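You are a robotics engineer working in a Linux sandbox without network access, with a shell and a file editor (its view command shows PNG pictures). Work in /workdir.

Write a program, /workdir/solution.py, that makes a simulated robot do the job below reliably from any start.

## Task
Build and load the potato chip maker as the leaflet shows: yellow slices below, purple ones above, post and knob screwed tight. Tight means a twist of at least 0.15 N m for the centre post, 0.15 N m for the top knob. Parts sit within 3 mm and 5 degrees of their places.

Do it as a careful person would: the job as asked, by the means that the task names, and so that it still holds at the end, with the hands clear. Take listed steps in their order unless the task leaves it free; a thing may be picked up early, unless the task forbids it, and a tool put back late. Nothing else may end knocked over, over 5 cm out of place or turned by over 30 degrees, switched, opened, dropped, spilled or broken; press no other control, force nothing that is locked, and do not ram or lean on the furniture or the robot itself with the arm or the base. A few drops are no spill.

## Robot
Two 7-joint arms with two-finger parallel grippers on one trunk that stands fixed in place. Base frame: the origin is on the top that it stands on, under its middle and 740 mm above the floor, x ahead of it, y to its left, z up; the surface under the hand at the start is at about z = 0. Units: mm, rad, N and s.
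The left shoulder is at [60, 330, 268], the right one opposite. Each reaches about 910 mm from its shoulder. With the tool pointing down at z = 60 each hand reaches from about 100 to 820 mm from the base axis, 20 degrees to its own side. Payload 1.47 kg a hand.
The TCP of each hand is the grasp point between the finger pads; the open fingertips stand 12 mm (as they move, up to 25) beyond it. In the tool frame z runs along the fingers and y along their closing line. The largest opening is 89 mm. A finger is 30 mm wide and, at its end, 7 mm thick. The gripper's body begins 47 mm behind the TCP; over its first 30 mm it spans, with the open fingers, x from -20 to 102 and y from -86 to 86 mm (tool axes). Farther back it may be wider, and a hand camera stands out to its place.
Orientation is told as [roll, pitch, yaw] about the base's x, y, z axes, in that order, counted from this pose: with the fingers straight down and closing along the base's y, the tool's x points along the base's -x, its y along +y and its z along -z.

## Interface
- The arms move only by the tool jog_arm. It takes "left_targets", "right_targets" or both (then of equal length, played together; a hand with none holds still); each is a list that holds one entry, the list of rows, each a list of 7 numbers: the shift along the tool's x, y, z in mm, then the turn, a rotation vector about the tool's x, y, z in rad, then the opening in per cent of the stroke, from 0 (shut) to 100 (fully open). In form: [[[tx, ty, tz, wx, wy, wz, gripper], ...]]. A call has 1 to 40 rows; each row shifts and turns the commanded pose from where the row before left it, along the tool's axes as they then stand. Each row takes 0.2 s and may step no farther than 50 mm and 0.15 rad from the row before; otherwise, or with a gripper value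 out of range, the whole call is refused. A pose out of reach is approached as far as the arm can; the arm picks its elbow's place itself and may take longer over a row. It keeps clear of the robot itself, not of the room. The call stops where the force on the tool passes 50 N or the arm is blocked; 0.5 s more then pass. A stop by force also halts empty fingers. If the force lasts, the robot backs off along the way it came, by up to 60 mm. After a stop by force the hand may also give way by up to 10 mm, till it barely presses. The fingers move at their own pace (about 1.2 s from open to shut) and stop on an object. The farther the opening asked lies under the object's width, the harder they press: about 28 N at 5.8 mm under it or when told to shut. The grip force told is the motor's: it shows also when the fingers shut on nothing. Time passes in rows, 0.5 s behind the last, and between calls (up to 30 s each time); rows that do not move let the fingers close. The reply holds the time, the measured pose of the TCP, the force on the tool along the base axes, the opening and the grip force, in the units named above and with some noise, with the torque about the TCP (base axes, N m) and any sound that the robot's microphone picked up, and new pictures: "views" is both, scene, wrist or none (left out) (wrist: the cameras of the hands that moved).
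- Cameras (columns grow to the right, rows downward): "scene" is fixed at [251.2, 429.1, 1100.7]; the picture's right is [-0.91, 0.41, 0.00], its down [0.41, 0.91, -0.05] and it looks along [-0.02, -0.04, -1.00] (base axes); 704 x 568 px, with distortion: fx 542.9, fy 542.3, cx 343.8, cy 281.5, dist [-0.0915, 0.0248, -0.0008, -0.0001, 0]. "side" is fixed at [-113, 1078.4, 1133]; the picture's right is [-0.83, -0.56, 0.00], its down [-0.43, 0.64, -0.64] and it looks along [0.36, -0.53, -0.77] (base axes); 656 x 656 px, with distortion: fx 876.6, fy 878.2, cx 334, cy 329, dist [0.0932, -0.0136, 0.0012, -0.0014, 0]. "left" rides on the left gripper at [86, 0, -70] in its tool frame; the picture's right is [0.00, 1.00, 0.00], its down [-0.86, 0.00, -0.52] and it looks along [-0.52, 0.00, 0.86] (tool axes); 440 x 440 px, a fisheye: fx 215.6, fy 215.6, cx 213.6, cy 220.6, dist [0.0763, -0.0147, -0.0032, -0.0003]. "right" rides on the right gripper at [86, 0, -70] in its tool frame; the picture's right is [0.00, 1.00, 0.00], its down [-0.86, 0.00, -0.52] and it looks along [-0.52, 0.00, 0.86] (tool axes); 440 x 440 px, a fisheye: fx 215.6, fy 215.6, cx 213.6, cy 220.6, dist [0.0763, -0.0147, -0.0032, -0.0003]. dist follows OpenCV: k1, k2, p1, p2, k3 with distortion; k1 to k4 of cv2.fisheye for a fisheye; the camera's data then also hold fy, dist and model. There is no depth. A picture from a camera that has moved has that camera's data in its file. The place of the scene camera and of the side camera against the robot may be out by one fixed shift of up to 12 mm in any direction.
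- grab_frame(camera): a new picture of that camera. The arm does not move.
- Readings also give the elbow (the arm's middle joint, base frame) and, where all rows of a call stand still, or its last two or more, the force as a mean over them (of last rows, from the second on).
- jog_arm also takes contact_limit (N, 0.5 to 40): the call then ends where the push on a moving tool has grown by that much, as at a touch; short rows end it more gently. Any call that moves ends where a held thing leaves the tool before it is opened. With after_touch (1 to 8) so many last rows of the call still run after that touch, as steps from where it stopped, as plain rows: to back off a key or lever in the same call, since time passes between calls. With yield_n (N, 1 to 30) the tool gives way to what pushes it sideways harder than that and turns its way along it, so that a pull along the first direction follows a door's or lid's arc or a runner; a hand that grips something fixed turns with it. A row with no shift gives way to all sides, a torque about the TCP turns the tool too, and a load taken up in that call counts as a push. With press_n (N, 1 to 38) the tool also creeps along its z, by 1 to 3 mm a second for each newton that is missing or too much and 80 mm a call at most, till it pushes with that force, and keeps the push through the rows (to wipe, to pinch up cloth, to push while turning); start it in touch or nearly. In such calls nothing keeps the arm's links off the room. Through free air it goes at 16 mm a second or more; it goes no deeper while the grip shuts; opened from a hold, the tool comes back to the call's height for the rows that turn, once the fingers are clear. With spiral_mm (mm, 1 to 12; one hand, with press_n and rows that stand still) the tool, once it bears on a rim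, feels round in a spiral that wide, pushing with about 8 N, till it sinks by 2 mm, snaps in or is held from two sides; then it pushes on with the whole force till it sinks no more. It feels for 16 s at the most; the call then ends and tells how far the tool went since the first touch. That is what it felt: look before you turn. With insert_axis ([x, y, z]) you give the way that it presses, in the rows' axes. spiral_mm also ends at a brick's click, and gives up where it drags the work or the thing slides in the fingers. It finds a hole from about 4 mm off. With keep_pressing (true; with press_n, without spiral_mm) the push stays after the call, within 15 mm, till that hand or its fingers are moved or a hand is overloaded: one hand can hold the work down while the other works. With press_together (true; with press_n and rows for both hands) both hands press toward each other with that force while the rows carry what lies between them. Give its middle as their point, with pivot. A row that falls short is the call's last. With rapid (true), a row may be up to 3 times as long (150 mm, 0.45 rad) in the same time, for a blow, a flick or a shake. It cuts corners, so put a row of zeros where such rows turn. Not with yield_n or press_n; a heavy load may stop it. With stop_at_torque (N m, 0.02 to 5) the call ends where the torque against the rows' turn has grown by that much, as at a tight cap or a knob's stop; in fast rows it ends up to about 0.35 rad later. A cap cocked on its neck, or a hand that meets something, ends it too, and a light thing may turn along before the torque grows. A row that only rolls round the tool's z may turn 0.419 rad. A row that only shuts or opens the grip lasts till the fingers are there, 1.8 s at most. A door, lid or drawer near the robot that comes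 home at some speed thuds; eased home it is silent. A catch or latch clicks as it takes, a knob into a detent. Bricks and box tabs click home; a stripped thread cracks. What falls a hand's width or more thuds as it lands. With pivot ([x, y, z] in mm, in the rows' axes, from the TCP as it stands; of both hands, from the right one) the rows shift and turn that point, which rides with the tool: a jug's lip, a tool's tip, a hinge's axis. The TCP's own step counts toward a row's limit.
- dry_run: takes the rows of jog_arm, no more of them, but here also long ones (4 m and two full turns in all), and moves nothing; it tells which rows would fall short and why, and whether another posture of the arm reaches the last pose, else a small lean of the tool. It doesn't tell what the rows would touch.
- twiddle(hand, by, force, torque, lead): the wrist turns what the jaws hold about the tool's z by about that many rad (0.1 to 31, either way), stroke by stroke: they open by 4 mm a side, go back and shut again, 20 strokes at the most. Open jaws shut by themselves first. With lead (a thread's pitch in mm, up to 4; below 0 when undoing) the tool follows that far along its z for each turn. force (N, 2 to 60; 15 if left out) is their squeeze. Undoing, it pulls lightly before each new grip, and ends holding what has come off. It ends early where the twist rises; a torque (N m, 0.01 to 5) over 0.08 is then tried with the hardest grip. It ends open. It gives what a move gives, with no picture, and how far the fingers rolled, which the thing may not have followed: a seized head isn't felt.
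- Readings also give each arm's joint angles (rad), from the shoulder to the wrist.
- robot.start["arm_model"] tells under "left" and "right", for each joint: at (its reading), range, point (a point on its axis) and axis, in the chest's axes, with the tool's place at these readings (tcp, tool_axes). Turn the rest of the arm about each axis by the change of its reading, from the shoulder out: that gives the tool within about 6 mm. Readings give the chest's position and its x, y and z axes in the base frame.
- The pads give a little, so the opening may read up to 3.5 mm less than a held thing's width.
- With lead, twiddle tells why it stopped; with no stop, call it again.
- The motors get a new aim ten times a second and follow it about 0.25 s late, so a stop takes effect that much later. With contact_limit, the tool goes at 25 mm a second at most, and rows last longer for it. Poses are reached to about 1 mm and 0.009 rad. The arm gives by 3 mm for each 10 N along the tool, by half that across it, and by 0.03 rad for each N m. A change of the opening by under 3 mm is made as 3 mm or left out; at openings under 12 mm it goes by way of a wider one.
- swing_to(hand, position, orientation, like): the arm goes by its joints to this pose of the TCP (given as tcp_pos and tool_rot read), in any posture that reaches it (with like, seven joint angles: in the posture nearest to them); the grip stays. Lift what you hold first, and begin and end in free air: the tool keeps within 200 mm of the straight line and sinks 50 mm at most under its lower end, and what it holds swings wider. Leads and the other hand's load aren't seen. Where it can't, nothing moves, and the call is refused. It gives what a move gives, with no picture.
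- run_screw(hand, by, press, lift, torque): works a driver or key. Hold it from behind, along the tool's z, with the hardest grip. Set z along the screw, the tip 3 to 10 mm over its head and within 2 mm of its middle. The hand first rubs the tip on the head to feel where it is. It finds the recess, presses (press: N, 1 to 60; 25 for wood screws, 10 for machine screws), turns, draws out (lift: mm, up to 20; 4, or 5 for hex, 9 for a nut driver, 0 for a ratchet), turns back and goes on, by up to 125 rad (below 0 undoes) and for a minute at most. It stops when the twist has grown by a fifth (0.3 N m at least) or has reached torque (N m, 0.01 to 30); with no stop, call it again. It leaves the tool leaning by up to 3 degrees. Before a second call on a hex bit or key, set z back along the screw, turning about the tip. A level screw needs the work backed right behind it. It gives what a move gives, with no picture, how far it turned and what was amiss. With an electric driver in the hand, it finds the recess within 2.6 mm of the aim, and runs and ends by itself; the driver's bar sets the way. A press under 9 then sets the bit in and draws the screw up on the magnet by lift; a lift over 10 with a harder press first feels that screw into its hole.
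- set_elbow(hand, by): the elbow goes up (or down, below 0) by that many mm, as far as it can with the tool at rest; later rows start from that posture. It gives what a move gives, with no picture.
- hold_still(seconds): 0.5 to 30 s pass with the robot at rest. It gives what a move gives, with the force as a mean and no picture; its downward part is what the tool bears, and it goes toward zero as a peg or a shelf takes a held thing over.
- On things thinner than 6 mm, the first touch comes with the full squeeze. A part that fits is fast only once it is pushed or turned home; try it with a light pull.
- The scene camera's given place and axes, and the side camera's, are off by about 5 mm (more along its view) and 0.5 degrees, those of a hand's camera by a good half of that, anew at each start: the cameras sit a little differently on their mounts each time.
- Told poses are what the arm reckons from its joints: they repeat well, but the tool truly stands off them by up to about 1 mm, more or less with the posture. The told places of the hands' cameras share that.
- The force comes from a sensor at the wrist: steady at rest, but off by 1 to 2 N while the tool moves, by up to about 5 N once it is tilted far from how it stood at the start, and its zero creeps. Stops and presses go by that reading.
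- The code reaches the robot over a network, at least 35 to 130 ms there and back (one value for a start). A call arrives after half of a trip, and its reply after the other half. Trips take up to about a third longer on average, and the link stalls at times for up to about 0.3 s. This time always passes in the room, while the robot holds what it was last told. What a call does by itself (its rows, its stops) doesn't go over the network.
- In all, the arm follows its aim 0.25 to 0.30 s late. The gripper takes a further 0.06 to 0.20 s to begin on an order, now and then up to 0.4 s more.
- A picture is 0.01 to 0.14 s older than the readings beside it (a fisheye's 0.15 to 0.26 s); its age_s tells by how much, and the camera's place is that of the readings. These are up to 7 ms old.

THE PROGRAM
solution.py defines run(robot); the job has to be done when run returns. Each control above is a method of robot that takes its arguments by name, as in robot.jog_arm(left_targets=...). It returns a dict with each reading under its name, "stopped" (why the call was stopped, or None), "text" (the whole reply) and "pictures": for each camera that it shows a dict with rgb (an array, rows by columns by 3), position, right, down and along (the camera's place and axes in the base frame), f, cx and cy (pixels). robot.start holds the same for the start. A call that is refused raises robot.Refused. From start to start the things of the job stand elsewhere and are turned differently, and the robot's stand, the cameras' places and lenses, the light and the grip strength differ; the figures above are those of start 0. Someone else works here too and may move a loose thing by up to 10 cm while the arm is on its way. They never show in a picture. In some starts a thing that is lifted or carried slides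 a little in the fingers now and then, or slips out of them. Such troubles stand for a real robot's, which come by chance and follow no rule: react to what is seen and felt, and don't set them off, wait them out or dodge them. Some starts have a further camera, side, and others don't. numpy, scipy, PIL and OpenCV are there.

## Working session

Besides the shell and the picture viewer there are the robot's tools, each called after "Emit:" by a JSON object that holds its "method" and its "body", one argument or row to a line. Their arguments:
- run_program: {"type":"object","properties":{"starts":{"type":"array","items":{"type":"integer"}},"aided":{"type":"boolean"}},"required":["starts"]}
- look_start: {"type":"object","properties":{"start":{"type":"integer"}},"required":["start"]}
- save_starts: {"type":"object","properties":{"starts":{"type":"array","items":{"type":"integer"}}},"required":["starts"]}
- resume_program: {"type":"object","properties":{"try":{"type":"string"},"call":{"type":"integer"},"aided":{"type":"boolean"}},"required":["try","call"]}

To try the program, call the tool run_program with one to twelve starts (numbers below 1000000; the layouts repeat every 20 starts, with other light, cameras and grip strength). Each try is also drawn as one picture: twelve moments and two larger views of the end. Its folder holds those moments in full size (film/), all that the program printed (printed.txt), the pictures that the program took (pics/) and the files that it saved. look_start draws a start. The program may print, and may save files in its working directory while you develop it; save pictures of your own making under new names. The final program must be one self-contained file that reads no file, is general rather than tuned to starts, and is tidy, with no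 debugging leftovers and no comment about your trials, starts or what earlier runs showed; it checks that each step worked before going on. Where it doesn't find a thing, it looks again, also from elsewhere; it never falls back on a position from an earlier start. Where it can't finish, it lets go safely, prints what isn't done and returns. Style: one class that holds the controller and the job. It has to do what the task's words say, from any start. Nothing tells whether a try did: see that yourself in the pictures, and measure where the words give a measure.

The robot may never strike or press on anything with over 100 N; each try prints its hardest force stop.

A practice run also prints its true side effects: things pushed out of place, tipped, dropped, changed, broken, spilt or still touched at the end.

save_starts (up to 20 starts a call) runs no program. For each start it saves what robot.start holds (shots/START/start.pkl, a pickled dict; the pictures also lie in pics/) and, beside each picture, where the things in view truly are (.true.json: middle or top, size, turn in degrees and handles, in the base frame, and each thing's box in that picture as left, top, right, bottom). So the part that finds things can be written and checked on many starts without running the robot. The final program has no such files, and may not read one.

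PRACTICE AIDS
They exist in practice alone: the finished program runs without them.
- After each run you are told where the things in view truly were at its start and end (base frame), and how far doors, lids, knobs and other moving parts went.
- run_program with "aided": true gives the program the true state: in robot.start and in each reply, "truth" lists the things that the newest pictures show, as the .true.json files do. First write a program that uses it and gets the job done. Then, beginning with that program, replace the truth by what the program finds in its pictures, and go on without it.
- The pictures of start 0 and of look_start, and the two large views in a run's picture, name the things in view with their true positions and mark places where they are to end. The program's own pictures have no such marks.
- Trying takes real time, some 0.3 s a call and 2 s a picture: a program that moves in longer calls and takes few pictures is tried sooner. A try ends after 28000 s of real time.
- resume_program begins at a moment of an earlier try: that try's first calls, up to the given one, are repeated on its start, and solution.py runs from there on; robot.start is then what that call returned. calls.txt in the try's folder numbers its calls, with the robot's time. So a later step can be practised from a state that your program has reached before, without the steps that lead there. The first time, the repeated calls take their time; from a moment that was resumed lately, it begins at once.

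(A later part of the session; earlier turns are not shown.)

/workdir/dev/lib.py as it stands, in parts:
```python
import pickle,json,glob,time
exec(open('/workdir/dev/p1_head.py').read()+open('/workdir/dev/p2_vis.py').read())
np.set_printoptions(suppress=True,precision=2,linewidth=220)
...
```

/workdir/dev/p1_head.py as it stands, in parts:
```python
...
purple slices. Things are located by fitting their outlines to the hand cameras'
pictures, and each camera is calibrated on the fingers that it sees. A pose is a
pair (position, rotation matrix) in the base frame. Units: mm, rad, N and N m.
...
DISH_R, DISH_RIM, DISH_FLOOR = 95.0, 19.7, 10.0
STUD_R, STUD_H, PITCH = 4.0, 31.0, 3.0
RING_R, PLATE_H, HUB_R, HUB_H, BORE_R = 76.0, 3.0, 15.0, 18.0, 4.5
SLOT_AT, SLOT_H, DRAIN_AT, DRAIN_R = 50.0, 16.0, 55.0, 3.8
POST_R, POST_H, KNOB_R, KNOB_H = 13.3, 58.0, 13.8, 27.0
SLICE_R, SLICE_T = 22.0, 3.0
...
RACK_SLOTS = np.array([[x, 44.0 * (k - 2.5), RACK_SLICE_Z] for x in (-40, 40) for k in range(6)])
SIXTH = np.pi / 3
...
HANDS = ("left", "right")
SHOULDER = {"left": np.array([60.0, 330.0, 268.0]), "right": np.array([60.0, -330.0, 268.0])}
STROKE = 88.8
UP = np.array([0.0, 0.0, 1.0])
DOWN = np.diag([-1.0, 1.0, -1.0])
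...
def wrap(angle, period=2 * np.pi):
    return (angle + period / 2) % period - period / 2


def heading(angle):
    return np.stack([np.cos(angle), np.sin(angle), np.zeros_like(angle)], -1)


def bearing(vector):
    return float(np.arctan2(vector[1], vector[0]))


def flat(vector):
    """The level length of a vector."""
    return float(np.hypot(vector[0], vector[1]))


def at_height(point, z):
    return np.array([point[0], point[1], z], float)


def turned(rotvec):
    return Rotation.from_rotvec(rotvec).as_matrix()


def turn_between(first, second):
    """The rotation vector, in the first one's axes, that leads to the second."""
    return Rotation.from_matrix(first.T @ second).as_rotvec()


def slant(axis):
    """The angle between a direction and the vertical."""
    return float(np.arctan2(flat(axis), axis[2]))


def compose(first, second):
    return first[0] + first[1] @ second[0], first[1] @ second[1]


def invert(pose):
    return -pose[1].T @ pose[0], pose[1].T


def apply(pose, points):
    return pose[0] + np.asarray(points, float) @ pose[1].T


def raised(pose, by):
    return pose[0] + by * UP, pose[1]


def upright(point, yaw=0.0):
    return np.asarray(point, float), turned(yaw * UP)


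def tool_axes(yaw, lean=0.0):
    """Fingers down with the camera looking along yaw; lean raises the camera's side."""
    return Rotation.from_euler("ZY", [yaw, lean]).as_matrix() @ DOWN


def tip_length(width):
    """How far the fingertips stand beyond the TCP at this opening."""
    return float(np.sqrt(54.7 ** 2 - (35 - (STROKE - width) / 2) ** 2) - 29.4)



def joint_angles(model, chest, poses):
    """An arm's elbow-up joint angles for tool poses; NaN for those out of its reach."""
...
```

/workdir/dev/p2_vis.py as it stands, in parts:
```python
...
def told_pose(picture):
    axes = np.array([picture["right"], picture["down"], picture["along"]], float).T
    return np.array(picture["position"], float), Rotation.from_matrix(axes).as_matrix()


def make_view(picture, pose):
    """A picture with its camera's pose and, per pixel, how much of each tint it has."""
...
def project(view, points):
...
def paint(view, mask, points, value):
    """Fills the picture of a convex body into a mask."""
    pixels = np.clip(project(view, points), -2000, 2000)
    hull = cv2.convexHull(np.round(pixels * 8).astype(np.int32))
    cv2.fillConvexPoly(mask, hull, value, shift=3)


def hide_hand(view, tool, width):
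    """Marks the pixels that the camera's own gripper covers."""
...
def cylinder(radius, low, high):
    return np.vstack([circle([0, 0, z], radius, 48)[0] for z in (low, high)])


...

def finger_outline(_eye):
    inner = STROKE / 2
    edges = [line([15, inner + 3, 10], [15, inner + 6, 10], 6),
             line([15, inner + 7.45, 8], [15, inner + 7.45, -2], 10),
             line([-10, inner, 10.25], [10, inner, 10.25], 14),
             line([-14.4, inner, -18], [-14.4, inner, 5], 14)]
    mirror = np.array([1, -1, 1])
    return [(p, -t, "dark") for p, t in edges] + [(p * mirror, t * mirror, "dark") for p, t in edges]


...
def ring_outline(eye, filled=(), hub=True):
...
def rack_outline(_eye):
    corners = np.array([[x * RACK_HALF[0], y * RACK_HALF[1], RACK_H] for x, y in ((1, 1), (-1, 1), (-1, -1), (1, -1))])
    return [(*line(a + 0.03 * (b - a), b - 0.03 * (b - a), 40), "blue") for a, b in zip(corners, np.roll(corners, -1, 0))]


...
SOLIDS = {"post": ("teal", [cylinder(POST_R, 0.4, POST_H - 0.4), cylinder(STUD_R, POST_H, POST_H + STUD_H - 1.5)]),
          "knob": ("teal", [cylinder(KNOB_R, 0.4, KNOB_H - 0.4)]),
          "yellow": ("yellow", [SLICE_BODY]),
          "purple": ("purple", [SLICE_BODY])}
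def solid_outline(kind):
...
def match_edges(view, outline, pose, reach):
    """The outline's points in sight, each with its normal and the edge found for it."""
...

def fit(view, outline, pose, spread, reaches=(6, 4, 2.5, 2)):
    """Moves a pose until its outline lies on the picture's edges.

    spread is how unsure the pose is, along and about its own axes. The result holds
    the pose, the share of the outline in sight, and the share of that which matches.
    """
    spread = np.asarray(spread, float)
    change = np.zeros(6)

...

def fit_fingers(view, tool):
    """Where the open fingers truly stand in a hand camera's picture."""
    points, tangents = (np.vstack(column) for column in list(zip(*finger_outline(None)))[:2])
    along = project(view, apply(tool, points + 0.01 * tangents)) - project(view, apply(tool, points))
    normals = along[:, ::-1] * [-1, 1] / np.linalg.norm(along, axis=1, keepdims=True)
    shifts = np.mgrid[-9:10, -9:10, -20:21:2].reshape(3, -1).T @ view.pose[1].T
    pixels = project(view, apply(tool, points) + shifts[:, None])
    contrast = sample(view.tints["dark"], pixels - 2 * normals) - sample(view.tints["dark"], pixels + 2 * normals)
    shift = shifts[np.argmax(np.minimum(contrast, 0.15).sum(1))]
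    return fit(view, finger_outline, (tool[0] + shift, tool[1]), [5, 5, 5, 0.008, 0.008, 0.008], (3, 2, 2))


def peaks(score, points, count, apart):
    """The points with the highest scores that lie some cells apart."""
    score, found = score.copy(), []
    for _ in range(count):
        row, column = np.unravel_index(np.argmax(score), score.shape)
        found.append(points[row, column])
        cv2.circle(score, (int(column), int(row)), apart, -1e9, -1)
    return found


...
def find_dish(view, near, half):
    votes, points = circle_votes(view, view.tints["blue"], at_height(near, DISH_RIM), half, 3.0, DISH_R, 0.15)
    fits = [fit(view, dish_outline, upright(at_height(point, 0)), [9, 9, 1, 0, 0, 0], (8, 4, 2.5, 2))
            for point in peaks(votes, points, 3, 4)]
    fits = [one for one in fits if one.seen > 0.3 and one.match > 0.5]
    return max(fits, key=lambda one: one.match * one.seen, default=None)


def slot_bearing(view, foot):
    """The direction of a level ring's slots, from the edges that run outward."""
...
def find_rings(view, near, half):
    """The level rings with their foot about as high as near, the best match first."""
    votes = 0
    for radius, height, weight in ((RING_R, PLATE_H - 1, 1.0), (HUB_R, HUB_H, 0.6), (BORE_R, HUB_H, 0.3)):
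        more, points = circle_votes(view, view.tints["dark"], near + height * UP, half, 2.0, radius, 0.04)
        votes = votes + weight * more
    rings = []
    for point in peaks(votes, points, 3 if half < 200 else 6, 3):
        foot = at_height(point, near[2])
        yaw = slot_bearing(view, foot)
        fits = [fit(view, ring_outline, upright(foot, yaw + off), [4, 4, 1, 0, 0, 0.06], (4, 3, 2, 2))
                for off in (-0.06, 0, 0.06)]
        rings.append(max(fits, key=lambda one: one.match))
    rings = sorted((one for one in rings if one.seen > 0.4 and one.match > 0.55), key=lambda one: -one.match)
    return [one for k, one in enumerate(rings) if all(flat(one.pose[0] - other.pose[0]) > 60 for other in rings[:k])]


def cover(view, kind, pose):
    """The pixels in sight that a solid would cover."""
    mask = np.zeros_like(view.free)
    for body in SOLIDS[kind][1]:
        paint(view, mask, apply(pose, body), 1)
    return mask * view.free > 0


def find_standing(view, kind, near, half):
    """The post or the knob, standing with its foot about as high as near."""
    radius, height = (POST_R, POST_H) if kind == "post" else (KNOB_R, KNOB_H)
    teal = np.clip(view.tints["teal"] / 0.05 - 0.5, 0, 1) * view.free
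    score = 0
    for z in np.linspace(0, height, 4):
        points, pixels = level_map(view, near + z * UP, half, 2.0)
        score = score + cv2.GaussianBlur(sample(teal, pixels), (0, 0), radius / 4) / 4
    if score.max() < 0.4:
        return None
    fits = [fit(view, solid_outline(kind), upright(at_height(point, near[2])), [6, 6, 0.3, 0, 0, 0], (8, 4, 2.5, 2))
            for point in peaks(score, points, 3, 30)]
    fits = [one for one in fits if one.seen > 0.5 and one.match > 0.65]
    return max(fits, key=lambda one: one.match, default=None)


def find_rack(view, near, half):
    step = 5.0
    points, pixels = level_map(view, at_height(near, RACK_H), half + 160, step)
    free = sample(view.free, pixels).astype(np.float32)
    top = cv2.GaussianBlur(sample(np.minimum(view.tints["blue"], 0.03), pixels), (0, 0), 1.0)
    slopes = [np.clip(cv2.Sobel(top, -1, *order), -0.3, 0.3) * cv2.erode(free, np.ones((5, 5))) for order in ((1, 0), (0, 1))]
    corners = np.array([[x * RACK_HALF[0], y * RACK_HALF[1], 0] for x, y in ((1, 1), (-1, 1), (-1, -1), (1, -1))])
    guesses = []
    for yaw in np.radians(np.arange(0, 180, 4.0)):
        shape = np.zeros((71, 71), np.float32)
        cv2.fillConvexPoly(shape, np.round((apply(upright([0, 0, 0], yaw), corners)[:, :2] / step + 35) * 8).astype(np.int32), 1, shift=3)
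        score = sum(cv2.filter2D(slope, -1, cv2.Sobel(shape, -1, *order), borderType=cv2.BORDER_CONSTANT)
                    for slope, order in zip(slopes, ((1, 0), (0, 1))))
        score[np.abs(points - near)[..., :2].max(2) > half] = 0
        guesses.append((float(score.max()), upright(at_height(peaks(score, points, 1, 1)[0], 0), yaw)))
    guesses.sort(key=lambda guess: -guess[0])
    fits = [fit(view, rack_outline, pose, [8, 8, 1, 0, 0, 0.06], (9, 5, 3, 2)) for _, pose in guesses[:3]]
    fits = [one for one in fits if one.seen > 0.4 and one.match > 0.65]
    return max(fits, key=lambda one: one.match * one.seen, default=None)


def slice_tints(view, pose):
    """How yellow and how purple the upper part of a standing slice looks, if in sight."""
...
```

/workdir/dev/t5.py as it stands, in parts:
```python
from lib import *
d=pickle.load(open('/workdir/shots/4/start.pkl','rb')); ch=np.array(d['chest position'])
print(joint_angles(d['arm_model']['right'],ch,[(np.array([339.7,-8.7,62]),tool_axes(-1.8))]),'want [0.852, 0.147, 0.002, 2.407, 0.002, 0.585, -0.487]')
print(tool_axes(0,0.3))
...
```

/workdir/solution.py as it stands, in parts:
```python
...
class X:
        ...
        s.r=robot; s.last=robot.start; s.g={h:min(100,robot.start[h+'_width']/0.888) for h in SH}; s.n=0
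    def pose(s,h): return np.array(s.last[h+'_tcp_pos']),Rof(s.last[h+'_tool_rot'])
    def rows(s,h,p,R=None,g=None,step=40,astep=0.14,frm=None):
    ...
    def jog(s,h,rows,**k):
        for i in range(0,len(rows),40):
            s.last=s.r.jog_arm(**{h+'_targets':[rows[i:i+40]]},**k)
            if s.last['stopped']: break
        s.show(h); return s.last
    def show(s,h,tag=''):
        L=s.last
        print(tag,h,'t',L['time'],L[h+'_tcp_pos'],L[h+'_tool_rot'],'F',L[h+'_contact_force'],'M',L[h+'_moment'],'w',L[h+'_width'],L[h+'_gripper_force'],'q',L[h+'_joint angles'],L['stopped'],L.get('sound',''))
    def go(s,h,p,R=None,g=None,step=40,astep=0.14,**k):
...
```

```bash
cd /workdir && python3 - <<'EOF'
import re
p=open('dev/p2_vis.py').read()
old=p[p.index("def fit(view, outline"):p.index("def fit_fingers")]
new='''def fit(views, outline, pose, spread, reaches=(6, 4, 2.5, 2)):
    """Moves a pose until its outline lies on the pictures' edges.

    spread is how unsure the pose is, along and about its own axes. The result holds
    the pose, the share of the outline in sight, and the share of that which matches.
    """
    spread = np.asarray(spread, float)
    change = np.zeros(6)

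    def moved(by):
        return compose(pose, (by[:3] * spread[:3], turned(by[3:] * spread[3:])))

    def misses(by):
        return np.concatenate([((project(view, apply(moved(by), points)) - edges) * normals).sum(1)
                               for view, points, normals, edges, _ in matches])

    for reach in reaches:
        results = [match_edges(view, outline, moved(change), reach) for view in views]
        matches = [(view, *match) for view, (match, _) in zip(views, results) if match]
        if not matches:
            return SimpleNamespace(pose=pose, seen=0.0, match=0.0)
        found = np.concatenate([match[-1] for match in matches])
        miss = misses(change)
        slopes = np.stack([(misses(change + nudge) - miss) / 1e-3 for nudge in 1e-3 * np.eye(6)], 1)
        for softness in (1.0, 0.5, 0.3, 0.25):
            weighted = slopes.T * found / (1 + (miss / (softness * reach)) ** 2)
            change = change - np.linalg.solve(weighted @ slopes + 2 * np.eye(6), weighted @ miss + 2 * change)
            miss = misses(change)
    return SimpleNamespace(pose=moved(change), seen=len(found) / sum(total for _, total in results),
                           match=float(np.mean(found & (np.abs(miss) < 1.0))))


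'''
p=p.replace(old,new).replace("fit(view,","fit([view],")
p=p.replace("one.seen > 0.4 and one.match > 0.55","one.seen > 0.4 and one.match > 0.6")
p=p.replace("""    fits = [one for one in fits if one.seen > 0.4 and one.match > 0.65]
    return max(fits, key=lambda one: one.match * one.seen, default=None)""","""    return best_first(fits, 0.5, 0.7)""")
p=p.replace("""    fits = [one for one in fits if one.seen > 0.5 and one.match > 0.65]
    return max(fits, key=lambda one: one.match, default=None)""","""    return best_first(fits, 0.5, 0.8)""")
p=p.replace("""    if score.max() < 0.4:
        return None""","""    if score.max() < 0.4:
        return []""")
p=p.replace("""    fits = [one for one in fits if one.seen > 0.3 and one.match > 0.5]
    return max(fits, key=lambda one: one.match * one.seen, default=None)""","""    return best_first(fits, 0.25, 0.5)""")
a=p.index("    rings = sorted(("); b=p.index("def cover")
p=p[:a]+"    return best_first(rings, 0.4, 0.66)\n\n\n"+p[b:]
p=p.replace("def peaks(",'''def best_first(fits, seen, match):
    """The good enough fits in the order of their merit, one for each place."""
    fits = sorted((one for one in fits if one.seen > seen and one.match > match),
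                  key=lambda one: -one.match - 0.1 * one.seen)
    return [one for k, one in enumerate(fits) if all(flat(one.pose[0] - other.pose[0]) > 25 for other in fits[:k])]


def peaks(''')
open('dev/p2_vis.py','w').write(p)
EOF
cat > dev/p3_job.py <<'EOF'


# ---------------------------------------------------------------- the job

TRAVEL_Z = 190.0
RING_Z = (DISH_FLOOR, DISH_FLOOR + HUB_H + POST_H)
SEAT_Z = {"post": RING_Z[0] + HUB_H, "knob": RING_Z[1] + HUB_H}
COLOURS = ("yellow", "purple")
TIGHT = 0.3
SLICE_GRIP = SimpleNamespace(width=SLICE_T, opening=18.0, at=0.0, beyond=-4.0, room=7.0, hover=45.0, leans=(0, -10, 10, -20, 20, 30, 40))
GRIPS = {"ring": SimpleNamespace(width=2 * HUB_R, opening=35.5, at=12.0, beyond=6.5, room=6.5, hover=50.0, leans=(0, -7, 7, -14, 14, -20, 20)),
         "post": SimpleNamespace(width=2 * POST_R, opening=46.0, at=45.0, beyond=12.0, room=12.0, hover=80.0, leans=(0, -10, -20)),
         "knob": SimpleNamespace(width=2 * KNOB_R, opening=44.0, at=15.0, beyond=11.0, room=11.0, hover=50.0, leans=(0, -10, -20)),
         "yellow": SLICE_GRIP, "purple": SLICE_GRIP}


class Setback(Exception):
    """Something did not go as it should."""


class ChipMaker:
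    def __init__(self, robot):
        self.robot = robot
        self.state = robot.start
        self.opening = {hand: STROKE for hand in HANDS}
        self.mount = {}
        self.parked = set()
        self.held = None
        self.known = {}
        self.rings = []
        self.filled = (set(), set())
        self.stock = None

    def log(self, *words):
        pass

    # ------------------------------------------------------------ moving

    def tool(self, hand):
        turn = Rotation.from_euler("xyz", self.state[hand + "_tool_rot"]).as_matrix()
        return np.array(self.state[hand + "_tcp_pos"], float), turn @ DOWN

    def width(self, hand):
        return float(self.state[hand + "_width"])

    def jog(self, hand, steps, **options):
        """Plays rows of six numbers; tells why they were stopped, if they were."""
        rows = [[*map(float, step), min(100.0, 100 * self.opening[hand] / STROKE)] for step in steps]
        views = options.pop("views", "none")
        for first in range(0, len(rows), 40):
            self.state = self.robot.jog_arm(**{hand + "_targets": [rows[first:first + 40]]}, **options,
                                            views=views if first + 40 >= len(rows) else "none")
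            if self.state["stopped"]:
                break
        return self.state["stopped"]

    def steps(self, hand, poses, stride=45.0):
        steps, here = [], self.tool(hand)
        for there in poses:
            shift, turn = there[0] - here[0], turn_between(here[1], there[1])
            count = int(max(np.linalg.norm(shift) / stride, np.linalg.norm(turn) / 0.145)) + 1
            steps += [[*shift @ here[1] @ turned(turn * k / count) / count, *turn / count] for k in range(count)]
            here = there
        return steps

    def move(self, hand, *poses, stride=45.0, **options):
        """Moves through free air."""
        stopped = self.jog(hand, self.steps(hand, poses, stride), **options)
        self.check_hold()
        if stopped:
            raise Setback(stopped)
        if np.linalg.norm(self.tool(hand)[0] - poses[-1][0]) > 12:
            raise Setback(f"the {hand} arm fell short")

    def settle(self, hand, pose):
        for _ in range(3):
            here = self.tool(hand)
            if np.linalg.norm((here[0] - pose[0]) * [1, 1, 0.5]) < 0.65 and np.linalg.norm(turn_between(here[1], pose[1])) < 0.012:
                return
            self.move(hand, pose, stride=20.0)

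    def feel(self, hand, pose, force, stride=4.0):
        """Goes gently to a pose; tells how far above it the tool came to rest."""
        self.jog(hand, self.steps(hand, [pose], stride), contact_limit=force)
        self.check_hold()
        return float(self.tool(hand)[0][2] - pose[0][2])

    def rise(self, hand, by):
        self.move(hand, raised(self.tool(hand), by), stride=15.0)

    def travel(self, hand, goal):
        """Lifts, crosses round the shoulder without winding up the wrist, and lowers."""
        self.parked.discard(hand)
        start, shoulder = self.tool(hand), SHOULDER[hand]
        far = flat(goal[0] - start[0]) > 40
        height = max(start[0][2], goal[0][2], TRAVEL_Z * far)
        nearest = min(flat(start[0] - shoulder), flat(goal[0] - shoulder), 260)
        attitudes = [Rotation.from_matrix(pose[1] @ DOWN).as_euler("ZYX") for pose in (start, goal)]
        for attitude, pose in zip(attitudes, (start, goal)):
            attitude[0] = wrap(attitude[0] + np.pi - bearing(pose[0] - shoulder))
        count = int(max(flat(goal[0] - start[0]) / 85, np.abs(attitudes[1] - attitudes[0]).sum() / 0.4)) + 1
        poses = []
        for share in np.linspace(0, 1, count + 1):
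            out = start[0] + share * (goal[0] - start[0]) - shoulder
            attitude = attitudes[0] + share * (attitudes[1] - attitudes[0]) + [bearing(out) - np.pi, 0, 0]
            poses.append((at_height(shoulder + max(flat(out), nearest) * heading(bearing(out)), height),
                          Rotation.from_euler("ZYX", attitude).as_matrix() @ DOWN))
        self.move(hand, *poses, goal)

    def park(self, hand):
        if hand not in self.parked:
            self.travel(hand, (at_height(SHOULDER[hand] + [220, 0, 0], 300), tool_axes(np.pi)))
            self.move(hand, raised(self.tool(hand), 160))
            self.parked.add(hand)

    def go(self, hand, goal):
        self.park(HANDS[hand == "left"])
        if hand in self.parked:
            self.parked.discard(hand)
            self.move(hand, (at_height(self.tool(hand)[0], 260), self.tool(hand)[1]))
        self.travel(hand, goal)

    def set_fingers(self, hand, opening):
        self.opening[hand] = opening
        self.jog(hand, np.zeros((2, 6)))

    def strain(self, hand, poses):
        """How awkward each tool pose is for an arm; infinite where it is out of reach."""
        poses = list(poses)
        above = [(at_height(position, TRAVEL_Z), axes) for position, axes in poses]
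        chest = np.array(self.state["chest position"], float)
        low, high = np.split(joint_angles(self.robot.start["arm_model"][hand], chest, poses + above), 2)
        lean = np.array([slant(-axes[:, 2]) for _, axes in poses])
        cost = 6 * lean + 0.2 * low[:, 6] ** 2 + 5 * np.maximum(low[:, 3] - 3.0, 0) + 2 * np.maximum(1.3 - high[:, 3], 0)
        possible = (low[:, 3] < 3.11) & (high[:, 3] > 0.8) & (np.abs(low[:, 6]) < 2.85) & (low[:, 5] > 0.2)
        return np.where(possible, cost, np.inf)

    # ------------------------------------------------------------ seeing

    def picture(self, hand):
        self.jog(hand, np.zeros((1, 6)), views="wrist")
        return self.state["pictures"][hand]

    def calibrate(self, hand):
        """Finds from the open fingers where the camera sits on the hand."""
        picture = self.picture(hand)
        told = told_pose(picture)
        fingers = fit_fingers(make_view(picture, told), self.tool(hand))
        self.log("calibrate", hand, fingers.match)
        self.mount[hand] = compose(invert(fingers.pose), told)

    def look(self, hand):
        picture, tool = self.picture(hand), self.tool(hand)
        view = make_view(picture, compose(tool, self.mount[hand]))
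        hide_hand(view, tool, self.width(hand))
        return view

    def detect(self, view, kind, near, half):
        if kind == "dish":
            return find_dish(view, near, half)
        if kind == "rack":
            return [one for one in find_rack(view, near, half) if self.stocked(view, one.pose)]
        near = at_height(near, 3.0)
        fits = find_rings(view, near, half) if kind == "ring" else find_standing(view, kind, near, half)
        return [one for one in fits if flat(one.pose[0] - self.place("dish")[0]) > DISH_R]

    def stocked(self, view, rack):
        tints = [slice_tints(view, compose(rack, upright(slot))) for slot in RACK_SLOTS]
        self.log("tints", [t and (round(t["yellow"], 2), round(t["purple"], 2)) for t in tints])
        return any(tint and tint["purple"] > 0.04 for tint in tints)

    def search(self, kind):
        """Looks over the worktop, from one place after another, until the thing is seen."""
        lookouts = [("left", 340, 560), ("left", 340, 300), ("left", 340, 60), ("right", 340, -120), ("right", 340, -340)]
        order = {"dish": (2, 1, 3, 0, 4), "rack": (1, 0, 2)}.get(kind, (4, 3, 2, 1, 0))
        for hand, x, y in (lookouts[k] for k in order):
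            self.opening[hand] = STROKE
            self.go(hand, (np.array([x, y, 240.0]), tool_axes(np.pi)))
            view = self.look(hand)
            for other in dict.fromkeys(["dish", kind, "rack", "ring", "post", "knob"]):
                if other not in self.known and (other == "dish" or "dish" in self.known):
                    fits = self.detect(view, other, np.array([330.0, y, 0]), 340)
                    self.log("search", other, [(one.pose[0].round(1), round(one.seen, 2), round(one.match, 2)) for one in fits])
                    if fits:
                        self.known[other] = max(fits[:2], key=lambda one: one.pose[0][0] if other == "ring" else one.match).pose
            if kind in self.known:
                return
        raise Setback(f"the {kind} is nowhere to be seen")

    def place(self, kind):
        if kind not in self.known:
            self.search(kind)
        return self.known[kind]

    def outline(self, kind):
        if kind == "rack":
            return lambda eye: rack_outline(eye) + [
                curve for k, colour in self.stock.items()
                for curve in placed(solid_outline(colour), upright(RACK_SLOTS[k]))(eye)]
        return {"dish": dish_outline, "ring": ring_outline}.get(kind) or solid_outline(kind)

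    def confirm(self, views, kind):
        """Refines a thing's pose; tells whether it still stands where it was thought to."""
        before = self.known[kind]
        spread = {"dish": [4, 4, 0.5, 0, 0, 0], "rack": [4, 4, 0.7, 0, 0, 0.03], "ring": [4, 4, 2, 0.004, 0.004, 0.04]}.get(kind, [4, 4, 2, 0, 0, 0])
        seen = fit(views, self.outline(kind), before, spread, (8, 5, 3, 2))
        self.log("confirm", kind, seen.pose[0].round(1), np.degrees(bearing(seen.pose[1][:, 0])).round(1), round(seen.seen, 2), round(seen.match, 2))
        if seen.seen < 0.2 or seen.match < 0.6:
            fits = self.detect(views[-1], kind, before[0], 130)
            self.log("again", kind, [(one.pose[0].round(1), round(one.seen, 2), round(one.match, 2)) for one in fits])
            if not fits:
                del self.known[kind]
                raise Setback(f"the {kind} is not where it was")
            seen = min(fits, key=lambda one: flat(one.pose[0] - before[0]))
            if kind == "rack" and seen.pose[1][:, 0] @ before[1][:, 0] < 0:
                seen.pose = compose(seen.pose, upright([0, 0, 0], np.pi))
        self.known[kind] = seen.pose
        return flat(seen.pose[0] - before[0]) < 8 and np.linalg.norm(turn_between(before[1], seen.pose[1])) < 0.1

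    # ------------------------------------------------------------ holding

    def grasps(self, kind, pose, leans=None):
        """The tool poses in which the fingers can hold a thing."""
        grip = GRIPS[kind]
        turns = {"ring": (np.arange(6) + 0.5) * SIXTH, "yellow": (0, np.pi), "purple": (0, np.pi)}.get(kind, np.arange(12) * SIXTH / 2)
        found = []
        for lean in np.radians(leans or grip.leans):
            beyond = min(grip.beyond, (grip.room - 15 * abs(np.sin(lean))) / np.cos(lean))
            for turn in turns:
                axes = tool_axes(turn, lean)
                found.append(compose(pose, (grip.at * UP + (beyond - tip_length(grip.width)) * axes[:, 2], axes)))
        return found

    def easiest(self, hand, poses):
        costs = self.strain(hand, poses)
        if not np.isfinite(costs.min()):
            raise Setback(f"the {hand} arm cannot reach")
        return poses[np.argmin(costs)]

    def holds(self, hand, kind):
        width = GRIPS[kind].width
        return max(width - 4.5, 0.8) < self.width(hand) < width + 2

    def check_hold(self):
        if self.held and not self.holds(self.held.hand, self.held.kind):
            kind, self.held = self.held.kind, None
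            raise Setback(f"the {kind} slipped out of the fingers")

    def grab(self, hand, kind, pose, grasp):
        """From above a thing: goes down round it, grips it and lifts it."""
        grip = GRIPS[kind]
        self.settle(hand, raised(grasp, min(grip.hover, 30)))
        left = self.feel(hand, grasp, 5)
        self.log("grab", kind, hand, "miss", (self.tool(hand)[0] - grasp[0]).round(1), self.state[hand + "_joint angles"])
        if left > 2.5:
            raise Setback(f"the fingers met something on their way round the {kind}")
        self.set_fingers(hand, 0.0)
        self.log("width", self.width(hand), self.state[hand + "_gripper_force"], self.state[hand + "_contact_force"])
        if not self.holds(hand, kind):
            self.set_fingers(hand, grip.opening)
            raise Setback(f"the fingers missed the {kind}")
        position, axes = compose(invert(self.tool(hand)), pose)
        self.held = SimpleNamespace(hand=hand, kind=kind, pose=(position * [1, 0, 1], axes))
        self.rise(hand, 30)

    def let_go(self, rise):
        hand, kind = self.held.hand, self.held.kind
        self.held = None
        self.set_fingers(hand, GRIPS[kind].opening)
        self.rise(hand, rise)

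    def carrying(self, pose):
        """The tool pose that brings the held thing to a pose."""
        return compose(pose, invert(self.held.pose))

    def inspect_hold(self, view):
        """Measures how the held part sits in the fingers, then masks it in the view."""
        held, tool = self.held, self.tool(self.held.hand)
        pads = compose(tool, upright([0, 0, 15]))
        inner = compose(invert(pads), compose(tool, held.pose))
        seen = fit([view], placed(self.outline(held.kind), inner), pads, [2, 0.2, 2, 0.01, 0.05, 0.03 * (held.kind == "ring")], (8, 5, 3, 2))
        change = compose(invert(pads), seen.pose)
        self.log("in hand", held.kind, change[0].round(1), np.degrees(turn_between(np.eye(3), change[1])).round(1), round(seen.seen, 2), round(seen.match, 2))
        if seen.match > 0.55:
            held.pose = compose(invert(tool), compose(seen.pose, inner))
        for body in [cylinder(RING_R + 2, 0, SLOT_H)] if held.kind == "ring" else SOLIDS[held.kind][1]:
            paint(view, view.free, apply(compose(tool, held.pose), body), 0)

    def take(self, kind, goal):
        """Picks up a loose part in a way that can bring it to a goal."""
        grip = GRIPS[kind]
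        for _ in range(4):
            pose = self.place(kind)
            leans = None if kind == "ring" else (0,)
            grasps, arrivals = self.grasps(kind, pose, leans), self.grasps(kind, goal, leans)
            costs = {}
            for hand in HANDS:
                there = self.strain(hand, arrivals).reshape(len(leans or grip.leans), -1)
                costs[hand] = self.strain(hand, grasps) + np.repeat(there.min(1), there.shape[1])
            hand = min(HANDS, key=lambda one: costs[one].min())
            if not np.isfinite(costs[hand].min()):
                raise Setback(f"no arm can bring the {kind} to its place")
            grasp = compose(invert(pose), grasps[np.argmin(costs[hand])])
            self.opening[hand] = grip.opening
            hover = raised(compose(pose, grasp), grip.hover)
            views = []
            if kind != "ring":
                self.go(hand, compose(hover, upright([0, 0, 0], 1.2)))
                views.append(self.look(hand))
            self.go(hand, hover)
            if self.confirm(views + [self.look(hand)], kind):
                pose = self.known.pop(kind)
                return self.grab(hand, kind, pose, compose(pose, grasp))
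        raise Setback(f"the {kind} does not stay in one place")

    # ------------------------------------------------------------ assembling

    def bring(self, height, yaws, prefer=None):
        """Carries the held part to the dish's axis with its foot at a height; gives its pose there."""
        hand = self.held.hand
        for _ in range(4):
            poses = [upright(at_height(self.place("dish")[0], height), yaw) for yaw in yaws]
            tool = self.easiest(hand, [self.carrying(pose) for pose in poses])
            axes = compose(tool, self.held.pose)[1]
            self.go(hand, raised(tool, 20))
            view = self.look(hand)
            self.inspect_hold(view)
            if self.confirm([view], "dish"):
                pose = at_height(self.known["dish"][0], height), axes
                self.settle(hand, self.carrying(pose))
                return pose
        raise Setback("the dish does not stay in one place")

    def put_ring(self, tier):
        dish = self.place("dish")[0]
        yaw = bearing(self.rings[0][1][:, 0]) if tier else bearing(dish - SHOULDER["left"]) + SIXTH / 2
        if not self.held:
            self.take("ring", upright(at_height(dish, RING_Z[tier]), yaw))
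        hand = self.held.hand
        above = self.bring(RING_Z[tier] + STUD_H + 2, yaw + np.arange(6) * SIXTH)
        seat = raised(above, -STUD_H - 2)
        left = self.feel(hand, self.carrying(raised(seat, -1)), 6, 3.0) - 1
        self.log("ring down", left, self.state[hand + "_contact_force"])
        if left > STUD_H / 2:
            raise Setback("the ring did not go onto the thread")
        self.let_go(60)
        self.rings.append(seat)
        self.see_ring(self.look(hand), tier)

    def slot(self, tier, k):
        return compose(self.rings[tier], upright(SLOT_AT * heading(k * SIXTH) + (PLATE_H + SLICE_R) * UP, k * SIXTH))

    def see_ring(self, view, tier):
        seen = fit([view], lambda eye: ring_outline(eye, self.filled[tier]), self.rings[tier], [2, 2, 0.7, 0.004, 0.004, 0.05], (6, 4, 2.5, 2))
        self.log("see ring", tier, seen.pose[0].round(1), np.degrees(bearing(seen.pose[1][:, 0])).round(1), round(seen.seen, 2), round(seen.match, 2))
        if seen.match < 0.55:
            self.confirm([view], "dish")
            foot = at_height(self.known["dish"][0], RING_Z[tier])
            yaw = bearing(self.rings[tier][1][:, 0])
            yaw += wrap(slot_bearing(view, foot) - yaw, SIXTH)
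            seen = fit([view], lambda eye: ring_outline(eye, self.filled[tier]), upright(foot, yaw), [2, 2, 0.7, 0.004, 0.004, 0.05], (6, 4, 2.5, 2))
            self.log("see ring again", tier, seen.pose[0].round(1), np.degrees(bearing(seen.pose[1][:, 0])).round(1), round(seen.seen, 2), round(seen.match, 2))
        self.rings[tier] = seen.pose

    def see_slice(self, view, colour, pose):
        seen = fit([view], solid_outline(colour), pose, [1, 1, 1, 0.03, 0, 0.02], (3, 2, 2))
        change = compose(invert(pose), seen.pose)
        self.log("slice", colour, change[0].round(1), np.degrees(turn_between(np.eye(3), change[1])).round(1), round(seen.seen, 2), round(seen.match, 2), slice_tints(view, pose))
        return seen

    def take_slice(self, colour):
        hand = "left"
        for _ in range(4):
            rack = self.place("rack")
            if self.stock is None:
                if apply(invert(rack), self.place("dish")[0])[0] > 0:
                    rack = self.known["rack"] = compose(rack, upright([0, 0, 0], np.pi))
                self.stock = {k: COLOURS[k // 6] for k in range(12)}
            k = min((k for k in self.stock if self.stock[k] == colour), key=lambda k: -apply(rack, RACK_SLOTS[k])[0])
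            pose = compose(rack, upright(RACK_SLOTS[k]))
            grasp = compose(invert(pose), self.easiest(hand, self.grasps(colour, pose)))
            self.opening[hand] = SLICE_GRIP.opening
            self.go(hand, raised(compose(pose, grasp), SLICE_GRIP.hover))
            view = self.look(hand)
            if self.confirm([view], "rack"):
                pose = compose(self.known["rack"], upright(RACK_SLOTS[k]))
                self.see_slice(view, colour, pose)
                self.grab(hand, colour, pose, compose(pose, grasp))
                del self.stock[k]
                return
        raise Setback("the rack does not stay in one place")

    def put_slice(self, tier):
        colour = COLOURS[tier]
        if not self.held:
            self.take_slice(colour)
        hand = self.held.hand
        k = min(set(range(6)) - self.filled[tier])
        pose = self.slot(tier, k)
        grasp = compose(invert(pose), self.easiest(hand, self.grasps(colour, pose, (0, -10, 10, -20, 20))))
        self.go(hand, raised(compose(pose, grasp), 50))
        self.see_ring(self.look(hand), tier)
        seat = compose(self.slot(tier, k), grasp)
        self.settle(hand, raised(seat, 17))
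        left = self.feel(hand, raised(seat, -0.5), 4, 2.5) - 0.5
        self.log("slice down", k, left, ((self.tool(hand)[0] - seat[0]) @ seat[1]).round(1), self.state[hand + "_contact_force"], self.state[hand + "_joint angles"])
        if left > 8:
            raise Setback("the slice did not go into its slot")
        self.let_go(50)
        self.filled[tier].add(k)
        view = self.look(hand)
        self.see_ring(view, tier)
        self.see_slice(view, colour, self.slot(tier, k))

    def screw_on(self, kind):
        seat = upright(at_height(self.place("dish")[0], SEAT_Z[kind]))
        if not self.held:
            self.take(kind, seat)
        hand = self.held.hand
        thread = STUD_H - HUB_H
        above = self.bring(SEAT_Z[kind] + thread + 3, np.arange(12) * SIXTH / 2)
        left = self.feel(hand, self.carrying(raised(above, -thread - 3)), 4, 1.0)
        self.log("on thread", left, self.state[hand + "_contact_force"])
        if left > thread - 2:
            raise Setback(f"the {kind} did not go onto the thread")
        axis = self.held.pose[0]
        self.jog(hand, [[0, 0, 0, 0, 0, 0.14]] * 12, press_n=4, pivot=[float(axis[0]), float(axis[1]), 0.0])
        self.log("started", self.tool(hand)[0], self.state[hand + "_contact_force"], self.state[hand + "_moment"], self.state["stopped"])
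        self.held = None
        self.set_fingers(hand, GRIPS[kind].width + 8)
        tool = compose(self.tool(hand), upright([0, 0, 0], -1.7))
        self.settle(hand, (at_height(above[0], tool[0][2]), tool_axes(bearing(-tool[1][:, 0]))))
        for _ in range(3):
            self.state = self.robot.twiddle(hand=hand, by=20.0, force=15.0, torque=0.06, lead=PITCH)
            self.log("twiddle", self.tool(hand)[0], self.state[hand + "_moment"], self.state["stopped"], self.state.get("fingers rolled"), self.state[hand + "_joint angles"])
            if self.state["stopped"]:
                break
        self.log("foot", self.tool(hand)[0][2] - axis[2])
        self.set_fingers(hand, 0.0)
        self.jog(hand, np.zeros((6, 6)), press_n=15, keep_pressing=True)
        before = self.tool(hand)
        self.log("pressed", self.tool(hand)[0], self.state[hand + "_contact_force"], self.state[hand + "_moment"], self.state["stopped"])
        self.jog(hand, [[0, 0, 0, 0, 0, 0.025]] * 40, press_n=15, stop_at_torque=TIGHT)
        self.log("tight", self.tool(hand)[0], turn_between(before[1], self.tool(hand)[1]), self.state[hand + "_contact_force"], self.state[hand + "_moment"], self.state["stopped"])
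        self.set_fingers(hand, GRIPS[kind].opening)
        self.rise(hand, 80)
        view = self.look(hand)
        self.confirm([view], "dish")
        self.see_ring(view, len(self.rings) - 1)

    def recover(self):
        for hand in HANDS:
            if self.tool(hand)[0][2] < TRAVEL_Z:
                self.jog(hand, self.steps(hand, [raised(self.tool(hand), 50)], 15.0))

    def run(self):
        steps = [(self.calibrate, hand) for hand in HANDS]
        steps += [(self.put_ring, 0), *[(self.put_slice, 0)] * 6, (self.screw_on, "post"),
                  (self.put_ring, 1), (self.screw_on, "knob"), *[(self.put_slice, 1)] * 6]
        for step, what in steps:
            for _ in range(3):
                self.log("STEP", step.__name__, what)
                try:
                    step(what)
                    break
                except Setback as setback:
                    self.log("SETBACK", setback)
                    self.recover()
            else:
                print("Not done:", step.__name__, what)
                break
        for hand in HANDS:
            self.park(hand)


def run(robot):
    ChipMaker(robot).run()
EOF
python3 - <<'EOF'
p=open('/workdir/dev/p2_vis.py').read()
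p=p.replace('''def finger_outline(_eye):''','''def placed(outline, pose):
    """The outline of a thing that has a pose within another's frame."""
    return lambda eye: [(apply(pose, points), tangents @ pose[1].T, tint)
                        for points, tangents, tint in outline(apply(invert(pose), eye))]


def finger_outline(_eye):''')
open('/workdir/dev/p2_vis.py','w').write(p)
EOF
cat > dev/p4_dev.py <<'EOF'


# ---- development wrapper (not part of the final program)
import pickle, time, traceback, json
class Spy:
    def __init__(s, robot):
        s.r = robot; s.start = robot.start; s.Refused = robot.Refused; s.n = 0; s.f = open('log.txt', 'w', buffering=1); s.t = 0; s.npic = 0; s.tr = {}
    def __getattr__(s, name):
        def call(**k):
            s.n += 1
            try: d = getattr(s.r, name)(**k)
            except s.Refused as e:
                print(f'[{s.n}] REFUSED', name, e, file=s.f); raise
            s.t = d.get('time', s.t)
            extra = {a: b for a, b in d.items() if not a.startswith(('left_', 'right_', 'chest')) and a not in ('text', 'pictures', 'time', 'truth', 'taken') and b}
            if extra: print(f'[{s.n} {s.t}]   {name}', str(extra)[:260], file=s.f)
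            if d.get('pictures'):
                e = dict(d); e['pictures'] = {c: dict(p, rgb=cv2.imencode('.png', p['rgb'])[1]) for c, p in d['pictures'].items()}
                pickle.dump(e, open(f'c{s.n:03d}.pkl', 'wb'))
                for t in d.get('truth') or []:
                    key = (t['name'], tuple(t['centre']), t.get('yaw'))
                    if key not in s.tr and 'slice' not in t['name']:
                        s.tr[key] = 1; print('      truth', t['name'], t['centre'], t.get('yaw'), t.get('tilt'), file=s.f)
            return d
        return call
def run(robot):
    spy = Spy(robot); np.set_printoptions(suppress=True, precision=2, linewidth=250)
    def log(self, *w): print(f'[{spy.n} {spy.t}]', *[round(x, 2) if isinstance(x, float) else x for x in w], file=spy.f)
    ChipMaker.log = log
    job = ChipMaker(spy)
    if 'dev_hook' in globals(): dev_hook(job)
    try: job.run()
    except Exception: traceback.print_exc(file=spy.f); print('CRASH', traceback.format_exc()[-300:])
    print('cpu', round(time.process_time()), file=spy.f)
EOF
cat > dev/mk.sh <<'EOF'
#!/bin/sh
cd /workdir/dev; cat p1_head.py p2_vis.py p3_job.py p4_dev.py $1 > ../solution.py; python3 -m py_compile ../solution.py
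EOF
chmod +x dev/mk.sh; dev/mk.sh
```

```text
(no output)
```

Emit:
{"method": "run_program", "body": {
  "starts": [4,0],
  "aided": true
}}

```text
start 4: the program ran to its end; ended at 62 s after 34 calls; force stops 0; side effects: ch ring1 is still touched; picture: runs/006_start4/film.png
truly, at the start (base frame, mm): drip dish middle [342.0, 1.0, 21.0], turned -159.0 degrees; slotted ring middle [269.0, -412.0, 13.0], turned -92.0 degrees; yellow potato slice middle [224.0, 361.0, 28.0], turned -108.0 degrees; yellow potato slice middle [266.0, 348.0, 28.0], turned -108.0 degrees; yellow potato slice middle [308.0, 334.0, 28.0], turned -108.0 degrees; yellow potato slice middle [350.0, 321.0, 28.0], turned -108.0 degrees; yellow potato slice middle [391.0, 307.0, 28.0], turned -108.0 degrees; yellow potato slice middle [433.0, 294.0, 28.0], turned -108.0 degrees; slotted ring middle [422.0, -327.0, 13.0], turned -92.0 degrees; purple potato slice middle [248.0, 437.0, 28.0], turned -108.0 degrees; purple potato slice middle [290.0, 424.0, 28.0], turned -108.0 degrees; purple potato slice middle [332.0, 410.0, 28.0], turned -108.0 degrees; purple potato slice middle [374.0, 397.0, 28.0], turned -108.0 degrees; purple potato slice middle [416.0, 384.0, 28.0], turned -108.0 degrees; purple potato slice middle [458.0, 370.0, 28.0], turned -108.0 degrees; centre post middle [432.0, -458.0, 49.0], turned 88.0 degrees
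truly, at the end (base frame, mm): drip dish middle [342.0, 1.0, 21.0], turned -159.0 degrees; slotted ring middle [269.0, -412.0, 13.0], turned -92.0 degrees; yellow potato slice middle [224.0, 361.0, 28.0], turned -108.0 degrees; yellow potato slice middle [266.0, 348.0, 28.0], turned -108.0 degrees; yellow potato slice middle [308.0, 334.0, 28.0], turned -108.0 degrees; yellow potato slice middle [350.0, 321.0, 28.0], turned -108.0 degrees; yellow potato slice middle [391.0, 307.0, 28.0], turned -108.0 degrees; yellow potato slice middle [433.0, 294.0, 28.0], turned -108.0 degrees; slotted ring middle [281.0, -330.0, 437.0], turned -90.0 degrees; purple potato slice middle [248.0, 437.0, 28.0], turned -108.0 degrees; purple potato slice middle [290.0, 424.0, 28.0], turned -108.0 degrees; purple potato slice middle [332.0, 410.0, 28.0], turned -108.0 degrees; purple potato slice middle [374.0, 397.0, 28.0], turned -108.0 degrees; purple potato slice middle [416.0, 384.0, 28.0], turned -108.0 degrees; purple potato slice middle [458.0, 370.0, 28.0], turned -108.0 degrees; centre post middle [432.0, -458.0, 49.0], turned 88.0 degrees
Not done: put_ring 0

start 0: the program ran to its end; ended at 53 s after 29 calls; force stops 0; side effects: ch ring1 is still touched; picture: runs/006_start0/film.png
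truly, at the start (base frame, mm): drip dish middle [322.0, 311.0, 21.0], turned 58.0 degrees; slotted ring middle [239.0, -54.0, 13.0], turned -89.0 degrees; yellow potato slice middle [214.0, 578.0, 28.0], turned -93.0 degrees; yellow potato slice middle [258.0, 576.0, 28.0], turned -93.0 degrees; yellow potato slice middle [302.0, 574.0, 28.0], turned -93.0 degrees; yellow potato slice middle [346.0, 571.0, 28.0], turned -93.0 degrees; yellow potato slice middle [390.0, 569.0, 28.0], turned -93.0 degrees; yellow potato slice middle [434.0, 566.0, 28.0], turned -93.0 degrees; slotted ring middle [389.0, 37.0, 13.0], turned -89.0 degrees; purple potato slice middle [218.0, 658.0, 28.0], turned -93.0 degrees; purple potato slice middle [262.0, 656.0, 28.0], turned -93.0 degrees; purple potato slice middle [306.0, 653.0, 28.0], turned -93.0 degrees; purple potato slice middle [350.0, 651.0, 28.0], turned -93.0 degrees; purple potato slice middle [394.0, 649.0, 28.0], turned -93.0 degrees; purple potato slice middle [438.0, 646.0, 28.0], turned -93.0 degrees; centre post middle [405.0, -93.0, 49.0], turned 91.0 degrees
truly, at the end (base frame, mm): drip dish middle [322.0, 311.0, 21.0], turned 58.0 degrees; slotted ring middle [239.0, -54.0, 13.0], turned -89.0 degrees; yellow potato slice middle [214.0, 578.0, 28.0], turned -93.0 degrees; yellow potato slice middle [258.0, 576.0, 28.0], turned -93.0 degrees; yellow potato slice middle [302.0, 574.0, 28.0], turned -93.0 degrees; yellow potato slice middle [346.0, 571.0, 28.0], turned -93.0 degrees; yellow potato slice middle [390.0, 569.0, 28.0], turned -93.0 degrees; yellow potato slice middle [434.0, 566.0, 28.0], turned -93.0 degrees; slotted ring middle [281.0, 330.0, 436.0], turned -29.0 degrees; purple potato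 slice middle [218.0, 658.0, 28.0], turned -93.0 degrees; purple potato slice middle [262.0, 656.0, 28.0], turned -93.0 degrees; purple potato slice middle [306.0, 653.0, 28.0], turned -93.0 degrees; purple potato slice middle [350.0, 651.0, 28.0], turned -93.0 degrees; purple potato slice middle [394.0, 649.0, 28.0], turned -93.0 degrees; purple potato slice middle [438.0, 646.0, 28.0], turned -93.0 degrees; centre post middle [405.0, -93.0, 49.0], turned 91.0 degrees
Not done: put_ring 0
```

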